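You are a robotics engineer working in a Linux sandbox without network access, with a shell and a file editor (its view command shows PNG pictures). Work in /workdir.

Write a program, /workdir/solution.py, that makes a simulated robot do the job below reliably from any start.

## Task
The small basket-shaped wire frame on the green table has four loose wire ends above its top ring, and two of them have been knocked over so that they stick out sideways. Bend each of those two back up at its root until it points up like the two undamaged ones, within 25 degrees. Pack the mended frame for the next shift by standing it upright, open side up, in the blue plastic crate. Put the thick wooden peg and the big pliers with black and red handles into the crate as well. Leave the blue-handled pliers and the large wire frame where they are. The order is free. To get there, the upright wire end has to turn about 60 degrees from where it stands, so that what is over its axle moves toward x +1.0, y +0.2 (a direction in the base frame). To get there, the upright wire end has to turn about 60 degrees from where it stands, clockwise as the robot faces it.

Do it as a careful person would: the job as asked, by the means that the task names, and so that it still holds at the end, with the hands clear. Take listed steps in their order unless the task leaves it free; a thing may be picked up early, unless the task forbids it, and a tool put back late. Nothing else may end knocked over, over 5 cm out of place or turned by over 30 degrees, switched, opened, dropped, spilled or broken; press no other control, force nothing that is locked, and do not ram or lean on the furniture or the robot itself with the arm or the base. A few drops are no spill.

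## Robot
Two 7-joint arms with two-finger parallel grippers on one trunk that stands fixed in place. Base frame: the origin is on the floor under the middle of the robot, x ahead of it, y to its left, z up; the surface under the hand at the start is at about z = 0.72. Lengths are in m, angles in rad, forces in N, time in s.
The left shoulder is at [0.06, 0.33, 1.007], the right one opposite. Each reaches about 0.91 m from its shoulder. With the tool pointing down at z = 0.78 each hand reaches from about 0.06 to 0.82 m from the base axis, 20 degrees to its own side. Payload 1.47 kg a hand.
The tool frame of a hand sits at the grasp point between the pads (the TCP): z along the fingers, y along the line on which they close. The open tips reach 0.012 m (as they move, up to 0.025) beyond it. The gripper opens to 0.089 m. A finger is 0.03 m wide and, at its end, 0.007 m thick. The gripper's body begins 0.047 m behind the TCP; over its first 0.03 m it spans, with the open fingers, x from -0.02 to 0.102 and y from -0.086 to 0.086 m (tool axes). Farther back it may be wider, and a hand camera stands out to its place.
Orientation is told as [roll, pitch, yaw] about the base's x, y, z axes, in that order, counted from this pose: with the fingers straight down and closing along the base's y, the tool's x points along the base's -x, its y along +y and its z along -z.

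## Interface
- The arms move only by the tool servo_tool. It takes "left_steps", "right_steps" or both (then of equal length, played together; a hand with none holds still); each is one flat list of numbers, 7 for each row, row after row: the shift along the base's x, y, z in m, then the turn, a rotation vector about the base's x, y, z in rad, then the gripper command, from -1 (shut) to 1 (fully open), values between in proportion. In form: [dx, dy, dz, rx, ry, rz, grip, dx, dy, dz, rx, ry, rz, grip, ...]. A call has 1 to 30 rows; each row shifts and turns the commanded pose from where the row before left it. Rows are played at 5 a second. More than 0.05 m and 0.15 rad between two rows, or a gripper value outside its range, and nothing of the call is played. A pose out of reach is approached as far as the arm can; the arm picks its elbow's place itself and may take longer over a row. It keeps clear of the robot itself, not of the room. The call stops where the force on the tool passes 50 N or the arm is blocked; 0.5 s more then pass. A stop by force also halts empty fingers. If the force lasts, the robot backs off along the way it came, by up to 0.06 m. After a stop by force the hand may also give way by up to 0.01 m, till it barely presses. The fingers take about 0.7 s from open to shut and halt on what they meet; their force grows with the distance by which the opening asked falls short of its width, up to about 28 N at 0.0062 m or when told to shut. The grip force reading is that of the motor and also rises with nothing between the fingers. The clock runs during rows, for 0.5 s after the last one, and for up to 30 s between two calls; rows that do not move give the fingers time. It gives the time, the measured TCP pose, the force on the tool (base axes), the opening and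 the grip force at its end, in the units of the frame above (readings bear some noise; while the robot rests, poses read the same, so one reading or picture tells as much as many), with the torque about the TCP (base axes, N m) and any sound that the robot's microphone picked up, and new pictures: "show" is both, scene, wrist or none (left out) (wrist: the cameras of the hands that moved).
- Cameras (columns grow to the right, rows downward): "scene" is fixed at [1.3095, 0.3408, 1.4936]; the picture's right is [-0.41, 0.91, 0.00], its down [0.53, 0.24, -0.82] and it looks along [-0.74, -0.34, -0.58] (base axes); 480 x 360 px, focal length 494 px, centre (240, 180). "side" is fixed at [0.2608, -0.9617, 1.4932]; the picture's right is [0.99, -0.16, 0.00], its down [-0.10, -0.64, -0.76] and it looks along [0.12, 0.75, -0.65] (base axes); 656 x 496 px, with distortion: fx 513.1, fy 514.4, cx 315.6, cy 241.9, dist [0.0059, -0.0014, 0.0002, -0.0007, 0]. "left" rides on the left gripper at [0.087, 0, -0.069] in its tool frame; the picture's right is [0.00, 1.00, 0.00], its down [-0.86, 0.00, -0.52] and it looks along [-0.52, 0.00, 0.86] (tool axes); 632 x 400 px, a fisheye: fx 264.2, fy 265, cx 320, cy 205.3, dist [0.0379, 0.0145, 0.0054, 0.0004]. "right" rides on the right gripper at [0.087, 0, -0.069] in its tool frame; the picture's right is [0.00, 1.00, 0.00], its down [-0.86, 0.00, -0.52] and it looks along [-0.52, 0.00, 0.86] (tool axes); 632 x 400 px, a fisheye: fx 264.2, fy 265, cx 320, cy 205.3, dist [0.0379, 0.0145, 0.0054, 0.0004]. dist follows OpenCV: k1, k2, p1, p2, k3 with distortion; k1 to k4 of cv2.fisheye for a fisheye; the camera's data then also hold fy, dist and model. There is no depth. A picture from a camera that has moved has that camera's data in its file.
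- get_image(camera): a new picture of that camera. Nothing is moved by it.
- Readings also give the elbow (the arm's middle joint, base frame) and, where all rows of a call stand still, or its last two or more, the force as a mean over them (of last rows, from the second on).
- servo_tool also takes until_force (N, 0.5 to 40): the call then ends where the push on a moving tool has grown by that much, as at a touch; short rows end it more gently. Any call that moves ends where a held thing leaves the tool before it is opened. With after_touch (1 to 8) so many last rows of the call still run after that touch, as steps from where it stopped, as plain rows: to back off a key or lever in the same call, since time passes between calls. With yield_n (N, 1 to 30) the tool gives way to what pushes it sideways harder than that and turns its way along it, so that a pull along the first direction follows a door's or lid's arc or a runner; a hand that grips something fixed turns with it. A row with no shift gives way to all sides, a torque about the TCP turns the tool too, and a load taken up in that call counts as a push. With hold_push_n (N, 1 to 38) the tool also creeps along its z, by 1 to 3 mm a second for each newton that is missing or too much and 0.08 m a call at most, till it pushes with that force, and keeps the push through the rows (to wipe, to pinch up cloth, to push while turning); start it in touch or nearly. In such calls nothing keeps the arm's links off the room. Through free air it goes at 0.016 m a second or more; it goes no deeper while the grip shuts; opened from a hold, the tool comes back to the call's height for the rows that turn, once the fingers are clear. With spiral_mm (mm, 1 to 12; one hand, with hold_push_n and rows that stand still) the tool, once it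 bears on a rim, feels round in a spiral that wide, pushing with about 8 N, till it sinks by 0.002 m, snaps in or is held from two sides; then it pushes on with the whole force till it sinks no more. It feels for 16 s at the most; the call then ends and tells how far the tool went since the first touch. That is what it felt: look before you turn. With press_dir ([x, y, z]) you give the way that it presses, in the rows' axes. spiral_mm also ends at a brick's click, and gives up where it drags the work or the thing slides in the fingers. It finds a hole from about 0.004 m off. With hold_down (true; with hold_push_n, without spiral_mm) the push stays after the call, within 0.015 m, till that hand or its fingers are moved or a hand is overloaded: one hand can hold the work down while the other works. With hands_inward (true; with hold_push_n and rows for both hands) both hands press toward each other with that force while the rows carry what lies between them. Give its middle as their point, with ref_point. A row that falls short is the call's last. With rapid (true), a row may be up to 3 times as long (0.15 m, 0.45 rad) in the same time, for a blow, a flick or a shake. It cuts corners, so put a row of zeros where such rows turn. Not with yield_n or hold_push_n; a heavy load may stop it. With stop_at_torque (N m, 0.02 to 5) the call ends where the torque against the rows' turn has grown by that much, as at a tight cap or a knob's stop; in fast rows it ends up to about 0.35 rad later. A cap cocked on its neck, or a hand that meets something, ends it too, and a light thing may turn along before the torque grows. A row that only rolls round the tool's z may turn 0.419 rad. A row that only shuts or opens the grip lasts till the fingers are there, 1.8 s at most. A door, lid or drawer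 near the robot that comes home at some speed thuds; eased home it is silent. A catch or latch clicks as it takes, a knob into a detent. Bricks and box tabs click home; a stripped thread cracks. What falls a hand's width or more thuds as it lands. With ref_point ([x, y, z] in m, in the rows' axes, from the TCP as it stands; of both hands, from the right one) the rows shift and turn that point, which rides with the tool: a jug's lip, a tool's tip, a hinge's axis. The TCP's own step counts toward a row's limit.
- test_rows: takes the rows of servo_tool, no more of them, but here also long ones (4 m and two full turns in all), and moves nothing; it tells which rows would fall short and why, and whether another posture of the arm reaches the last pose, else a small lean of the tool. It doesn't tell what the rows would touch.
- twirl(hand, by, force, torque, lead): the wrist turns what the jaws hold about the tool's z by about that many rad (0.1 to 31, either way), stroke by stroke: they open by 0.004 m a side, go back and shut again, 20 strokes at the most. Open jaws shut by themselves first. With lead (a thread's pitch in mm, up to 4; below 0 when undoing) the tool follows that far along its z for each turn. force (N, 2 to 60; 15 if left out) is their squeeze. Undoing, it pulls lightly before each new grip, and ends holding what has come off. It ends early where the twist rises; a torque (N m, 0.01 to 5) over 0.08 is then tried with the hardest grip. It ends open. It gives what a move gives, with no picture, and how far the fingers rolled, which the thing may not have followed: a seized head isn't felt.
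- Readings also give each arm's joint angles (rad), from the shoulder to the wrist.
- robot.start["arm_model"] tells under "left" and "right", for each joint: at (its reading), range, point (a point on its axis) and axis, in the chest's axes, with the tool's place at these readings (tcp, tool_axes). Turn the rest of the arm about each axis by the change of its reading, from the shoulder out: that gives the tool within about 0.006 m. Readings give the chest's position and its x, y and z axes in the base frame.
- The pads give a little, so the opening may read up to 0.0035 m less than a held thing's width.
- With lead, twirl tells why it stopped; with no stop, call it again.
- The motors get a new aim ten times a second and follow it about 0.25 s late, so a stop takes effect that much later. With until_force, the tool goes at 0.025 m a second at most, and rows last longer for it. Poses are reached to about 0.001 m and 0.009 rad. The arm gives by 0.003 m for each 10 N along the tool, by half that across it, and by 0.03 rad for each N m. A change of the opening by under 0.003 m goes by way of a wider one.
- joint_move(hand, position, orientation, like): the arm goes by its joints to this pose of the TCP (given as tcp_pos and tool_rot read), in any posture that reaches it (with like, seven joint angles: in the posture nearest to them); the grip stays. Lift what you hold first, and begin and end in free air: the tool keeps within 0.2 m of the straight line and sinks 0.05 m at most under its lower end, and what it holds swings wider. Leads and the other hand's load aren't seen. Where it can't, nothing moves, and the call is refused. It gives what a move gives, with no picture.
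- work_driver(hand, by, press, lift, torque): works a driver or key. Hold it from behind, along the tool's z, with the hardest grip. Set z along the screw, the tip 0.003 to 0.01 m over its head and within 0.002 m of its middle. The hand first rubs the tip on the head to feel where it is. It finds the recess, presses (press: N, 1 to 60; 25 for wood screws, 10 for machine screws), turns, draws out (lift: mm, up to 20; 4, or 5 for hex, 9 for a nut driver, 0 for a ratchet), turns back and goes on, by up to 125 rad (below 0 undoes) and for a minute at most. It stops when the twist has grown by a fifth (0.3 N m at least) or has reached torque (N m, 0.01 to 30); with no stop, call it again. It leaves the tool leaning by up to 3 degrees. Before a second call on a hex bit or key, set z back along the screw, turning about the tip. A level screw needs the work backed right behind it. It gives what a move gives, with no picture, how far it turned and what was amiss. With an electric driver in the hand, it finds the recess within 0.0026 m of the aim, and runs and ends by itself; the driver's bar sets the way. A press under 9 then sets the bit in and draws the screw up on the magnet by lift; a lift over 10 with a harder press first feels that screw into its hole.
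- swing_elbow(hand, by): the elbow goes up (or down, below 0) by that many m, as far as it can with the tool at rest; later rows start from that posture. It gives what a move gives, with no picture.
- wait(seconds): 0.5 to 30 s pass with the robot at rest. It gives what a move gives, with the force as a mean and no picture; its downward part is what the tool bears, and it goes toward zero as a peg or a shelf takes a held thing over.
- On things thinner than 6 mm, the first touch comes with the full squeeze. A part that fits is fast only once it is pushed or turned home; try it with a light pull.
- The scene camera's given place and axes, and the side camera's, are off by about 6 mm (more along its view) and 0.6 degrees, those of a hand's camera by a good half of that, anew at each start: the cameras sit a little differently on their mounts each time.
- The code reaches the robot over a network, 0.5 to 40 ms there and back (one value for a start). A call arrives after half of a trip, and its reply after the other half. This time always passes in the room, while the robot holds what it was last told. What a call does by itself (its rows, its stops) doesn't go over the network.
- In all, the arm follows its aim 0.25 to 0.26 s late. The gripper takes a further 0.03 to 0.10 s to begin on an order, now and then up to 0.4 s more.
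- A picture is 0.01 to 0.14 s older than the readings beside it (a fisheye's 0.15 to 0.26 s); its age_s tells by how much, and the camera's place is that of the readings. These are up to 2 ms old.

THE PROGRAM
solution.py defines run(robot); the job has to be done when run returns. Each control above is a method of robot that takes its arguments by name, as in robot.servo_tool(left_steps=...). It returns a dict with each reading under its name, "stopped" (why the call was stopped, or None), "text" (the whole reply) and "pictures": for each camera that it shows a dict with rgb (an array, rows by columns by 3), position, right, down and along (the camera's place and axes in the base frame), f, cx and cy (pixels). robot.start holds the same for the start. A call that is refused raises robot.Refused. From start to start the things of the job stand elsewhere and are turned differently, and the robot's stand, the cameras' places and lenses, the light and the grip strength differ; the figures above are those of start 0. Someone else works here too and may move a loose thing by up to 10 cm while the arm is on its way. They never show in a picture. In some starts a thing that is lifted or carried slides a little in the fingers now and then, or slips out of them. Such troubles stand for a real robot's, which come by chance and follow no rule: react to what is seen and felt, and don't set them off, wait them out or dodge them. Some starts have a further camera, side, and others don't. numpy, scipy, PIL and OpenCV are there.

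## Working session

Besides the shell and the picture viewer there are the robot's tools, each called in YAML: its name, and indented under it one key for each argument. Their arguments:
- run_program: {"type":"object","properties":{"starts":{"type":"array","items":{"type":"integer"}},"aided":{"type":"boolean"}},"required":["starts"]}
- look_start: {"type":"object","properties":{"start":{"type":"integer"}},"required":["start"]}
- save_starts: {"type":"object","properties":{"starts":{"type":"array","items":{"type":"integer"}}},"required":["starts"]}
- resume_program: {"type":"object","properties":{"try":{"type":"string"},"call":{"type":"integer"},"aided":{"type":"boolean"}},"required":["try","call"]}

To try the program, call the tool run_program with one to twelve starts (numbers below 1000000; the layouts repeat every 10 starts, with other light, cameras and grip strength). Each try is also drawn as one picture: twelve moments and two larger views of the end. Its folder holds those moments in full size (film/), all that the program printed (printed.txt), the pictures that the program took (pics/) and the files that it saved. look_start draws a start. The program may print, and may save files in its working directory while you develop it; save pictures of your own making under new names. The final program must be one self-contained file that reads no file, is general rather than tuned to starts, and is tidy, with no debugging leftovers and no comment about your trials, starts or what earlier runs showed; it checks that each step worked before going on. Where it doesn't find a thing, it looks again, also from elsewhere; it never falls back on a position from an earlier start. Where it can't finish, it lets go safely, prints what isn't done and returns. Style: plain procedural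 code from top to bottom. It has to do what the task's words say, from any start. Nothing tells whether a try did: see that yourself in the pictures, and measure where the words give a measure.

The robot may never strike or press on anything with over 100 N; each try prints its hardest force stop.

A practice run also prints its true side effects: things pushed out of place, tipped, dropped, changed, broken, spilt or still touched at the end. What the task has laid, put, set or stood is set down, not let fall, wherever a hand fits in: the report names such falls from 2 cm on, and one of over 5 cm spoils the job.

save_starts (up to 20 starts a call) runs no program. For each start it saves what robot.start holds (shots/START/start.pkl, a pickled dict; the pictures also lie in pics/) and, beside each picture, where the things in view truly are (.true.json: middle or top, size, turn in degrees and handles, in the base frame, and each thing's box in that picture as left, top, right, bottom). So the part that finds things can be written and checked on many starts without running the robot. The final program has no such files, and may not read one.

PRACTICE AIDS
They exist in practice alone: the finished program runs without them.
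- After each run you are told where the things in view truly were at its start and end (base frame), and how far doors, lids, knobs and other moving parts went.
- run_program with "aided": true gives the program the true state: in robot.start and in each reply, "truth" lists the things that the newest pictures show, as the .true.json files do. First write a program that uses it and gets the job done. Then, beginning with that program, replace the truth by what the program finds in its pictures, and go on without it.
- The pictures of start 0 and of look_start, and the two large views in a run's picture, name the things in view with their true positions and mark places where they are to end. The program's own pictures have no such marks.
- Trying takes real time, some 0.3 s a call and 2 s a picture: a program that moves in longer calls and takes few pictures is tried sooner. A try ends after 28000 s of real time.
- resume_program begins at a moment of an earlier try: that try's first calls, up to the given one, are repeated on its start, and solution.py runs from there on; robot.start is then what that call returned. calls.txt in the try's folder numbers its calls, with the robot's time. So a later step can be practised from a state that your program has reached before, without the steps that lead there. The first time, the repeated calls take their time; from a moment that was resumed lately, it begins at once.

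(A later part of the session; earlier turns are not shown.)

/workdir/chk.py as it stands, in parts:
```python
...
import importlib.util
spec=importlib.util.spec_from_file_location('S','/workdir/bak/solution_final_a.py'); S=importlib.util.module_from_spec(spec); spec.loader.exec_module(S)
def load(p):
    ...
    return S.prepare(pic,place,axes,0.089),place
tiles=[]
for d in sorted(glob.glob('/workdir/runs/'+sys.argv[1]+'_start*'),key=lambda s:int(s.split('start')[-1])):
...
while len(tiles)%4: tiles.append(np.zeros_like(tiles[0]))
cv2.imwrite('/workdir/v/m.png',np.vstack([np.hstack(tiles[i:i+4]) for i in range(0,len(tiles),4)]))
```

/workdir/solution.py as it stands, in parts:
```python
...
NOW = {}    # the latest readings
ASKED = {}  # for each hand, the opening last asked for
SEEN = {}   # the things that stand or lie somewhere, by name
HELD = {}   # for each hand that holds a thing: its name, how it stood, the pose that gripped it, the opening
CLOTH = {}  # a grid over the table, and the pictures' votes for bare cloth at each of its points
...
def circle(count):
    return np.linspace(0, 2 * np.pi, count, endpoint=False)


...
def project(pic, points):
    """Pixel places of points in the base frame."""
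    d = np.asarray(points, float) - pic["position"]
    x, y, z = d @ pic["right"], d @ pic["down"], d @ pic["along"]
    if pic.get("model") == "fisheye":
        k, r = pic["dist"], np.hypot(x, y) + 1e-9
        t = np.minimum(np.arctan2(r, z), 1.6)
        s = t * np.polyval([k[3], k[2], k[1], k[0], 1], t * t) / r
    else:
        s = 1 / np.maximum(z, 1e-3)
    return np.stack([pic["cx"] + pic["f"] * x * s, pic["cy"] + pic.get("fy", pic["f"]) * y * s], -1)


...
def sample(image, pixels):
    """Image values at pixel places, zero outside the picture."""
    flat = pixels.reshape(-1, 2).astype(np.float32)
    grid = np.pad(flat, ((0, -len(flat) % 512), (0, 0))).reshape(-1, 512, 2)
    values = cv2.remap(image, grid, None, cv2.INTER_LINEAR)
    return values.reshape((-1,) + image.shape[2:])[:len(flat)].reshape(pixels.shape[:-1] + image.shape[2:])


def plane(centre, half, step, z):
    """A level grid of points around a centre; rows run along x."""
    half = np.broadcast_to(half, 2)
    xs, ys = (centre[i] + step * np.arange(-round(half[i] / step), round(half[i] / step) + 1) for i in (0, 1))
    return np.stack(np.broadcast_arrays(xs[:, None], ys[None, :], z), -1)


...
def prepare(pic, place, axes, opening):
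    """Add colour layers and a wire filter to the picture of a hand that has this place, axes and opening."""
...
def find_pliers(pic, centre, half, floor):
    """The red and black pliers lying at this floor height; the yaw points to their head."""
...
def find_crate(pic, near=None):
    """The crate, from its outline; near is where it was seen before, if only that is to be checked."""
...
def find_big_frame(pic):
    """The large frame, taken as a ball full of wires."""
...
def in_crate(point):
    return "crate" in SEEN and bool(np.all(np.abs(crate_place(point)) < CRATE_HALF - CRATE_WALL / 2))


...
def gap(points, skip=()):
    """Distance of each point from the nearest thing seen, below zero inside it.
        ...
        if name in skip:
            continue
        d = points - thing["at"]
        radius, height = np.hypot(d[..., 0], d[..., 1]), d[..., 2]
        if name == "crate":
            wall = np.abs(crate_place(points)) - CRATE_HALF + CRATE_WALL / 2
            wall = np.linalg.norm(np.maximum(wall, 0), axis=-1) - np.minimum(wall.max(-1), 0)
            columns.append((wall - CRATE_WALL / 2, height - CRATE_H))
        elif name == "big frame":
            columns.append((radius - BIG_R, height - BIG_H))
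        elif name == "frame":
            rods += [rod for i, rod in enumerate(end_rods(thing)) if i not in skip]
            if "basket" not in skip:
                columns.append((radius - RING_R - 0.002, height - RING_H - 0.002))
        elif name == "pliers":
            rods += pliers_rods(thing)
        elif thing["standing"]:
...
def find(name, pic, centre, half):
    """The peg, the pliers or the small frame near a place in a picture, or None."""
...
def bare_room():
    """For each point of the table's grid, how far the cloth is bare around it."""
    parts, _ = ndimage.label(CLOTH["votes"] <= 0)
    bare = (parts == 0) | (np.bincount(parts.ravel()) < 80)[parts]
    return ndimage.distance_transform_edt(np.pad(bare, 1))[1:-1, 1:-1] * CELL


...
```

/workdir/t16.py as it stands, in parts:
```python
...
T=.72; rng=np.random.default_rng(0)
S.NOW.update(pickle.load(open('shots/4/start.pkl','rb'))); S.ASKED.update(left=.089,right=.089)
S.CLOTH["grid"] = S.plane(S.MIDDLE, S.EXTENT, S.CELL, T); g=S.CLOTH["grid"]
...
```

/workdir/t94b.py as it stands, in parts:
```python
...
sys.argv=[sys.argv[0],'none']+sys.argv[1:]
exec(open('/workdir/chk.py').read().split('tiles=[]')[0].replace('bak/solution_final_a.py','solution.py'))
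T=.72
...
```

View /workdir/runs/043_start105/film.png

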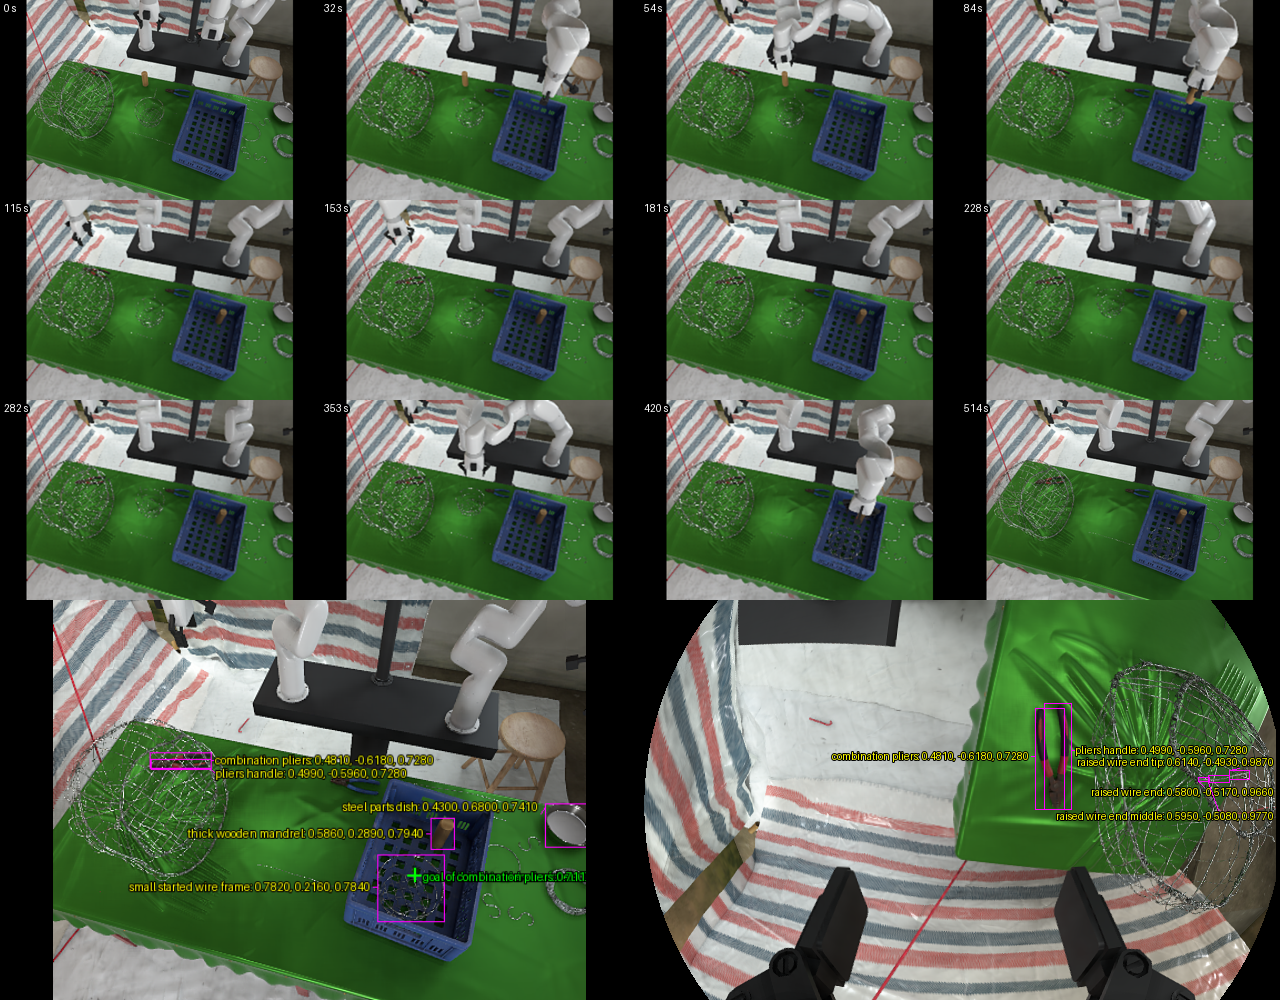

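View /workdir/runs/043_start107/film.png

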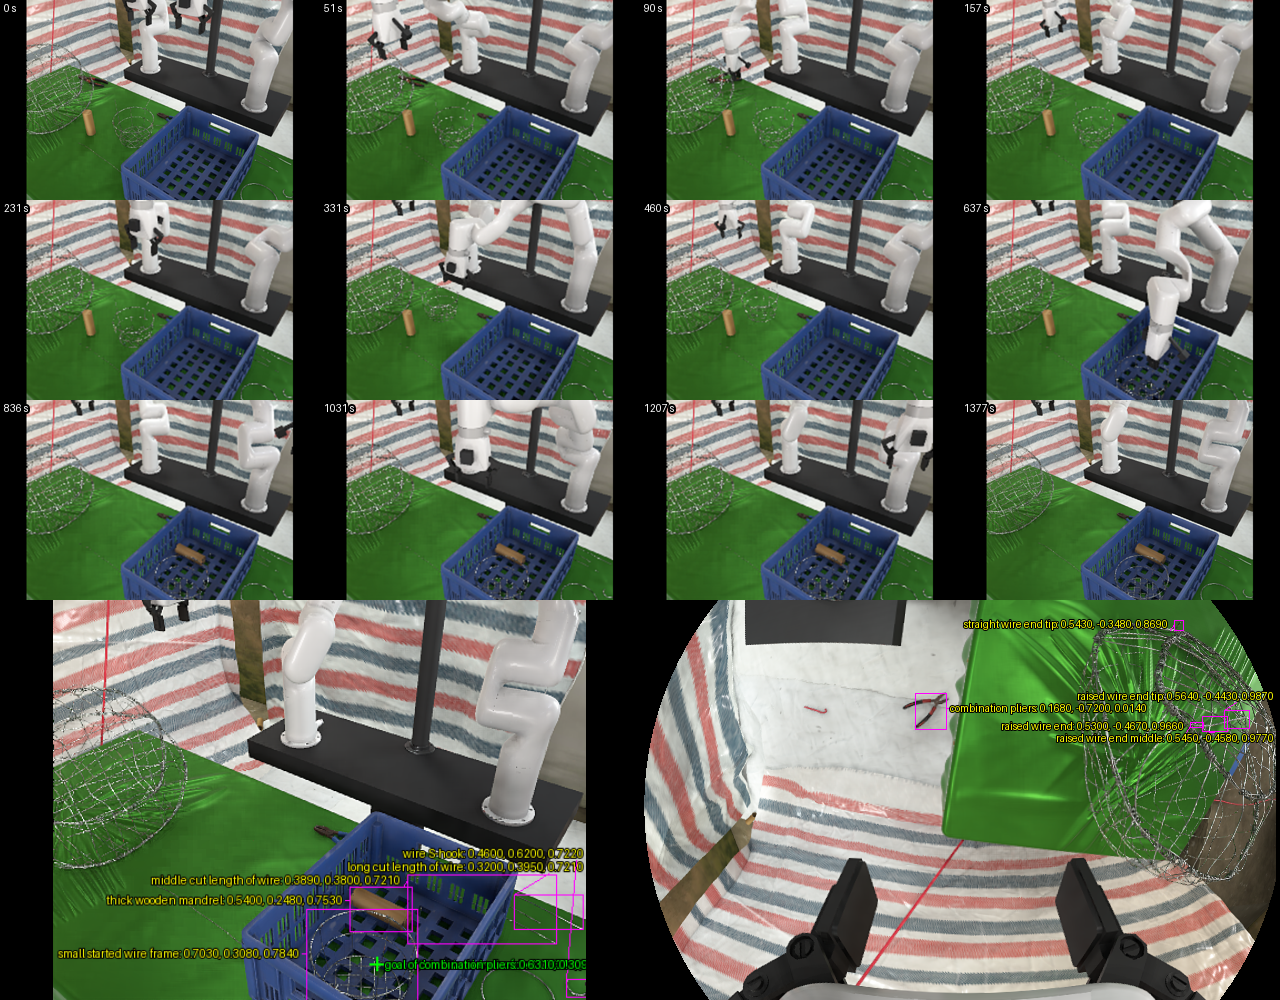

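```bash
cd /workdir && sed -n 26,85p runs/043_start107/calls.txt | awk '{printf "%s:%s:%s  ", $1,$2,substr($4,1,4)} END{print ""}'; ls runs/043_start107/pics | grep png | head -24 | tr '\n' ' '; cat > sh.py <<'E'
"""sh.py RUN first count [scale]: montage of a final-build try's pictures, with the pliers finder's reading"""
import sys
A=sys.argv[1:]; sys.argv=[sys.argv[0],'none']
exec(open('/workdir/chk.py').read().split('tiles=[]')[0].replace('bak/solution_final_a.py','solution.py'))
ps=[p for p in sorted(glob.glob(f'/workdir/runs/{A[0]}/pics/*.png')) if int(os.path.basename(p)[:3])>=int(A[1])][:int(A[2])]
k=float(A[3]) if len(A)>3 else .8; T=[]
for p in ps:
    pic,place=load(p); t=S.find_pliers(pic,np.array([*place[:2],.72]),.2,.72)
    print(os.path.basename(p),np.round(place,3),(f"pliers {np.round(t['at'][:2],3)} yaw {np.degrees(t['yaw']):.0f} spr {np.degrees(t['spread']):.0f} sc {t['score']:.2f}" if t['score']>.3 else ''))
    im=cv2.resize(cv2.imread(p),None,fx=k,fy=k,interpolation=cv2.INTER_AREA); cv2.putText(im,os.path.basename(p)[:-4],(5,20),0,0.6,(0,255,255),2); T.append(im)
T+=[T[0]*0]*(-len(T)%3)
cv2.imwrite('/workdir/v/m.png',np.vstack([np.hstack(T[i:i+3]) for i in range(0,len(T),3)]))
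E
python3 sh.py 043_start107 38 9 0.7
```

```text
26:47.6:serv  27:47.9:test  28:51.3:serv  29:52.2:serv  30:53.2:wait  31:53.2:get_  32:54.8:serv  33:56.9:serv  34:58.5:join  35:58.6:test  36:64.9:serv  37:66.8:serv  38:68.1:serv  39:69.1:wait  40:69.1:get_  41:70.7:test  42:71.6:serv  43:78.5:serv  44:80.6:serv  45:82.1:serv  46:83.1:wait  47:83.1:get_  48:85.1:serv  49:88.0:serv  50:90.2:serv  51:92.8:serv  52:93.9:serv  53:94.1:test  54:95.1:serv  55:101.2:serv  56:104.1:serv  57:104.8:serv  58:105.8:wait  59:105.8:get_  60:107.6:test  61:108.5:serv  62:109.5:wait  63:109.5:get_  64:111.1:test  65:112.5:serv  66:113.5:wait  67:113.5:get_  68:115.5:serv  69:118.4:serv  70:120.9:serv  71:121.9:wait  72:121.9:get_  73:128.8:serv  74:129.5:serv  75:131.4:serv  76:131.8:test  77:135.8:serv  78:142.3:serv  79:148.8:serv  80:150.8:serv  81:151.9:serv  82:154.3:serv  83:155.4:serv  84:155.5:test  85:156.2:serv  
000_left.png 000_right.png 000_scene.png 000_side.png 005_left.png 010_right.png 016_left.png 021_left.png 025_left.png 030_left.png 037_right.png 048_right.png 057_right.png 072_right.png 077_right.png 082_right.png 088_right.png 107_right.png 111_right.png 116_right.png 121_left.png 125_left.png 128_left.png 132_left.png 048_right.png [ 0.352 -0.549  0.98 ] pliers [ 0.355 -0.536] yaw 279 spr 0 sc 0.88
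057_right.png [ 0.329 -0.521  0.833] pliers [ 0.356 -0.543] yaw 279 spr 0 sc 0.94
072_right.png [ 0.355 -0.538  0.979] pliers [ 0.363 -0.599] yaw 333 spr 31 sc 0.85
077_right.png [ 0.362 -0.599  0.979] pliers [ 0.363 -0.6  ] yaw 333 spr 31 sc 0.84
082_right.png [ 0.336 -0.63   0.835] pliers [ 0.362 -0.601] yaw 333 spr 30 sc 0.87
088_right.png [ 0.336 -0.633  0.744] pliers [ 0.295 -0.605] yaw 315 spr 0 sc 0.35
107_right.png [ 0.245 -0.586  0.98 ] 
111_right.png [ 0.289 -0.561  0.98 ] 
116_right.png [ 0.288 -0.61   0.98 ] 
```

View /workdir/v/m.png

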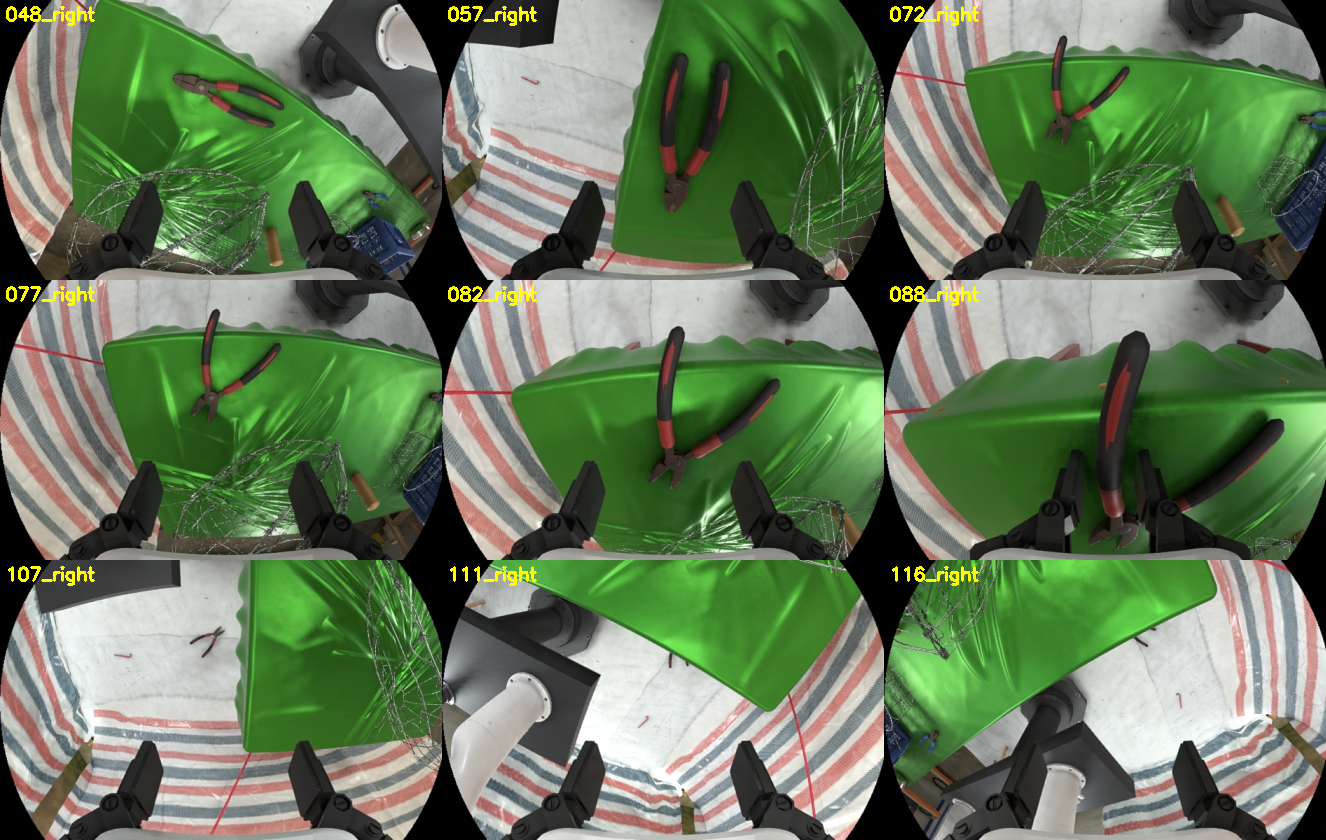

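```bash
cd /workdir && grep -n "def pliers_shown" -A16 solution.py; grep -n "def opened" -A10 solution.py; cat > hv.py <<'E'
"""offline state from a final-build try's pictures"""
import sys, glob, json, os, pickle, numpy as np, cv2
from scipy import ndimage
import solution as S
T=.72
def load(p,opening=.089):
    j=json.load(open(p[:-4]+'.json')); pic={k:(np.array(v) if isinstance(v,list) else v) for k,v in j.items()}
    pic['rgb']=cv2.imread(p)[...,::-1].copy()
    C=np.array([[0,1,0],[-0.86,0,-0.52],[-0.52,0,0.86]]); C/=np.linalg.norm(C,axis=1,keepdims=True)
    axes=np.array([pic['right'],pic['down'],pic['along']]).T@C
    place=pic['position']-axes@np.array([0.087,0,-0.069])
    return S.prepare(pic,place,axes,opening),place,axes
def state(run,upto):
    """votes from the pictures up to a number; the things from the first pictures"""
    S.SEEN.clear(); S.HELD.clear(); S.NOW.update(pickle.load(open('shots/4/start.pkl','rb'))); S.ASKED.update(left=.089,right=.089)
    g=S.CLOTH["grid"]=S.plane(S.MIDDLE,S.EXTENT,S.CELL,T); S.CLOTH["votes"]=np.zeros(g.shape[:2])
    for p in sorted(glob.glob(f'runs/{run}/pics/*.png')):
        n=int(os.path.basename(p)[:3])
        if n==0 or n>upto: continue
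        pic,place,_=load(p)
        if 'crate' not in S.SEEN: S.SEEN['crate']=S.find_crate(pic)
        if 'right' in p and 'big frame' not in S.SEEN: S.SEEN['big frame']=S.find_big_frame(pic)
        for name in ('frame','peg'):
            if name not in S.SEEN or (name=='frame' and n in (25,26)):
                t=S.find(name,pic,S.MIDDLE,S.EXTENT)
                if t: S.SEEN[name]=t
        if place[2]>.96 and not S.in_crate(place):
            px=S.project(pic,g)
            bare,shown=(ndimage.minimum_filter(S.sample(l,px),5)>.5 for l in (pic["green"]*(ndimage.maximum_filter(pic["ridge"],3)<.06),pic["valid"]))
            S.CLOTH["votes"]+=(bare-.3*shown)/np.sum((g-pic["position"])**2,-1)
def draw(room,extra=(),k=3):
    g=S.CLOTH["grid"]; im=np.zeros((*room.shape,3),np.uint8); im[...,1]=np.where(room>0,70+np.minimum(room,.1)*1800,0); im[...,2]=(S.gap(g+.02*S.UP)<0)*200
    im=cv2.resize(im,None,fx=k,fy=k,interpolation=cv2.INTER_NEAREST)
    for pts,c in extra:
        for q in np.reshape(pts,(-1,3)):
            i,j=((q-g[0,0])[:2]/S.CELL*k+k/2).astype(int); cv2.circle(im,(int(j),int(i)),1,c,-1)
    return im
E
cat > t17.py <<'E'
from hv import *
ims=[]
for run,upto,edge,pl in (('043_start107',77,.28,(.363,-.6,333,31)),('043_start105',125,.33,(.491,-.614,-68,0)),('043_start100',125,.33,(.464,-.54,-46,4))):
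    state(run,upto); print(run,{k:np.round(v['at'][:2],3) for k,v in S.SEEN.items()})
    g=S.CLOTH['grid']; room0=S.bare_room()
    print(' first bare x at y=-.6,-.5,-.4,-.3,-.2:',[round(float(g[np.argmax(room0[:,j]>0),j,0]),3) for j in (40,60,80,100,120)],'edge',edge)
    S.SEEN['pliers']={'at':np.array([*pl[:2],T]),'yaw':np.radians(pl[2]),'spread':np.radians(pl[3])}
    for name in ('pliers','frame','peg'): S.CLOTH["votes"][S.gap(g,set(S.SEEN)-{name})<.035]=1000
    ims.append(np.hstack([draw(r,[(np.linspace((edge,-.8,T),(edge,.2,T),100),(255,255,255))])[:380,:560] for r in (room0,S.bare_room())]))
cv2.imwrite('v/m.png',np.vstack(ims))
E
python3 t17.py
```

```text
339:def pliers_shown(pic, pliers):
340-    """How much of the pliers shows where they were measured to be, as far as the fingers leave them in view."""
341-    body = opened(np.vstack(pliers_shape()[:2]), pliers["spread"])
342-    pixels = project(pic, laid(body, pliers["at"] + 0.011 * UP, pliers["yaw"]))
343-    return sample(np.maximum(pic["red"], pic["dark"]), pixels).sum() / (sample(pic["valid"], pixels).sum() + 1)
344-
345-
346-def peg_points(at, yaw=None):
347-    """The rims of a peg that stands at a place, or lies there along yaw."""
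348-    rim = PEG_R * heading(circle(20))
349-    if yaw is None:
350-        return np.vstack([at + rim, at + rim + PEG_H * UP])
351-    rim = at + (PEG_R + rim[:, :1]) * UP + rim[:, 1:2] * heading(yaw + np.pi / 2)
352-    return np.vstack([rim + side * PEG_H / 2 * heading(yaw) for side in (-1, 1)])
353-
354-
355-def on_level(pic, pixels, z):
301:def opened(points, spread):
302-    """Where points of the shut pliers go when these open by an angle."""
303-    u, v = np.moveaxis(np.subtract(points, (PIVOT, 0)), -1, 0)
304-    a = np.sign(u * v) * spread / 2
305-    return np.stack([PIVOT + u * np.cos(a) - v * np.sin(a), u * np.sin(a) + v * np.cos(a)], -1)
306-
307-
308-def laid(points, place, yaw):
309-    """Flat points (along, across) laid out at a place and turned by yaw."""
310-    points = np.asarray(points, float)
311-    return place + points[..., :1] * heading(yaw) + points[..., 1:2] * heading(yaw + np.pi / 2)
043_start107 {'crate': array([0.63 , 0.312]), 'frame': array([ 0.568, -0.016]), 'peg': array([ 0.664, -0.199]), 'big frame': array([ 0.627, -0.499])}
 first bare x at y=-.6,-.5,-.4,-.3,-.2: [0.305, 0.35, 0.305, 0.305, 0.305] edge 0.28
043_start105 {'crate': array([0.711, 0.237]), 'frame': array([ 0.657, -0.123]), 'peg': array([ 0.413, -0.232]), 'big frame': array([ 0.672, -0.532])}
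 first bare x at y=-.6,-.5,-.4,-.3,-.2: [0.355, 0.355, 0.35, 0.35, 0.35] edge 0.33
043_start100 {'crate': array([0.683, 0.263]), 'frame': array([ 0.639, -0.047]), 'peg': array([ 0.369, -0.233]), 'big frame': array([ 0.672, -0.532])}
 first bare x at y=-.6,-.5,-.4,-.3,-.2: [0.355, 0.355, 0.355, 0.355, 0.365] edge 0.33
```

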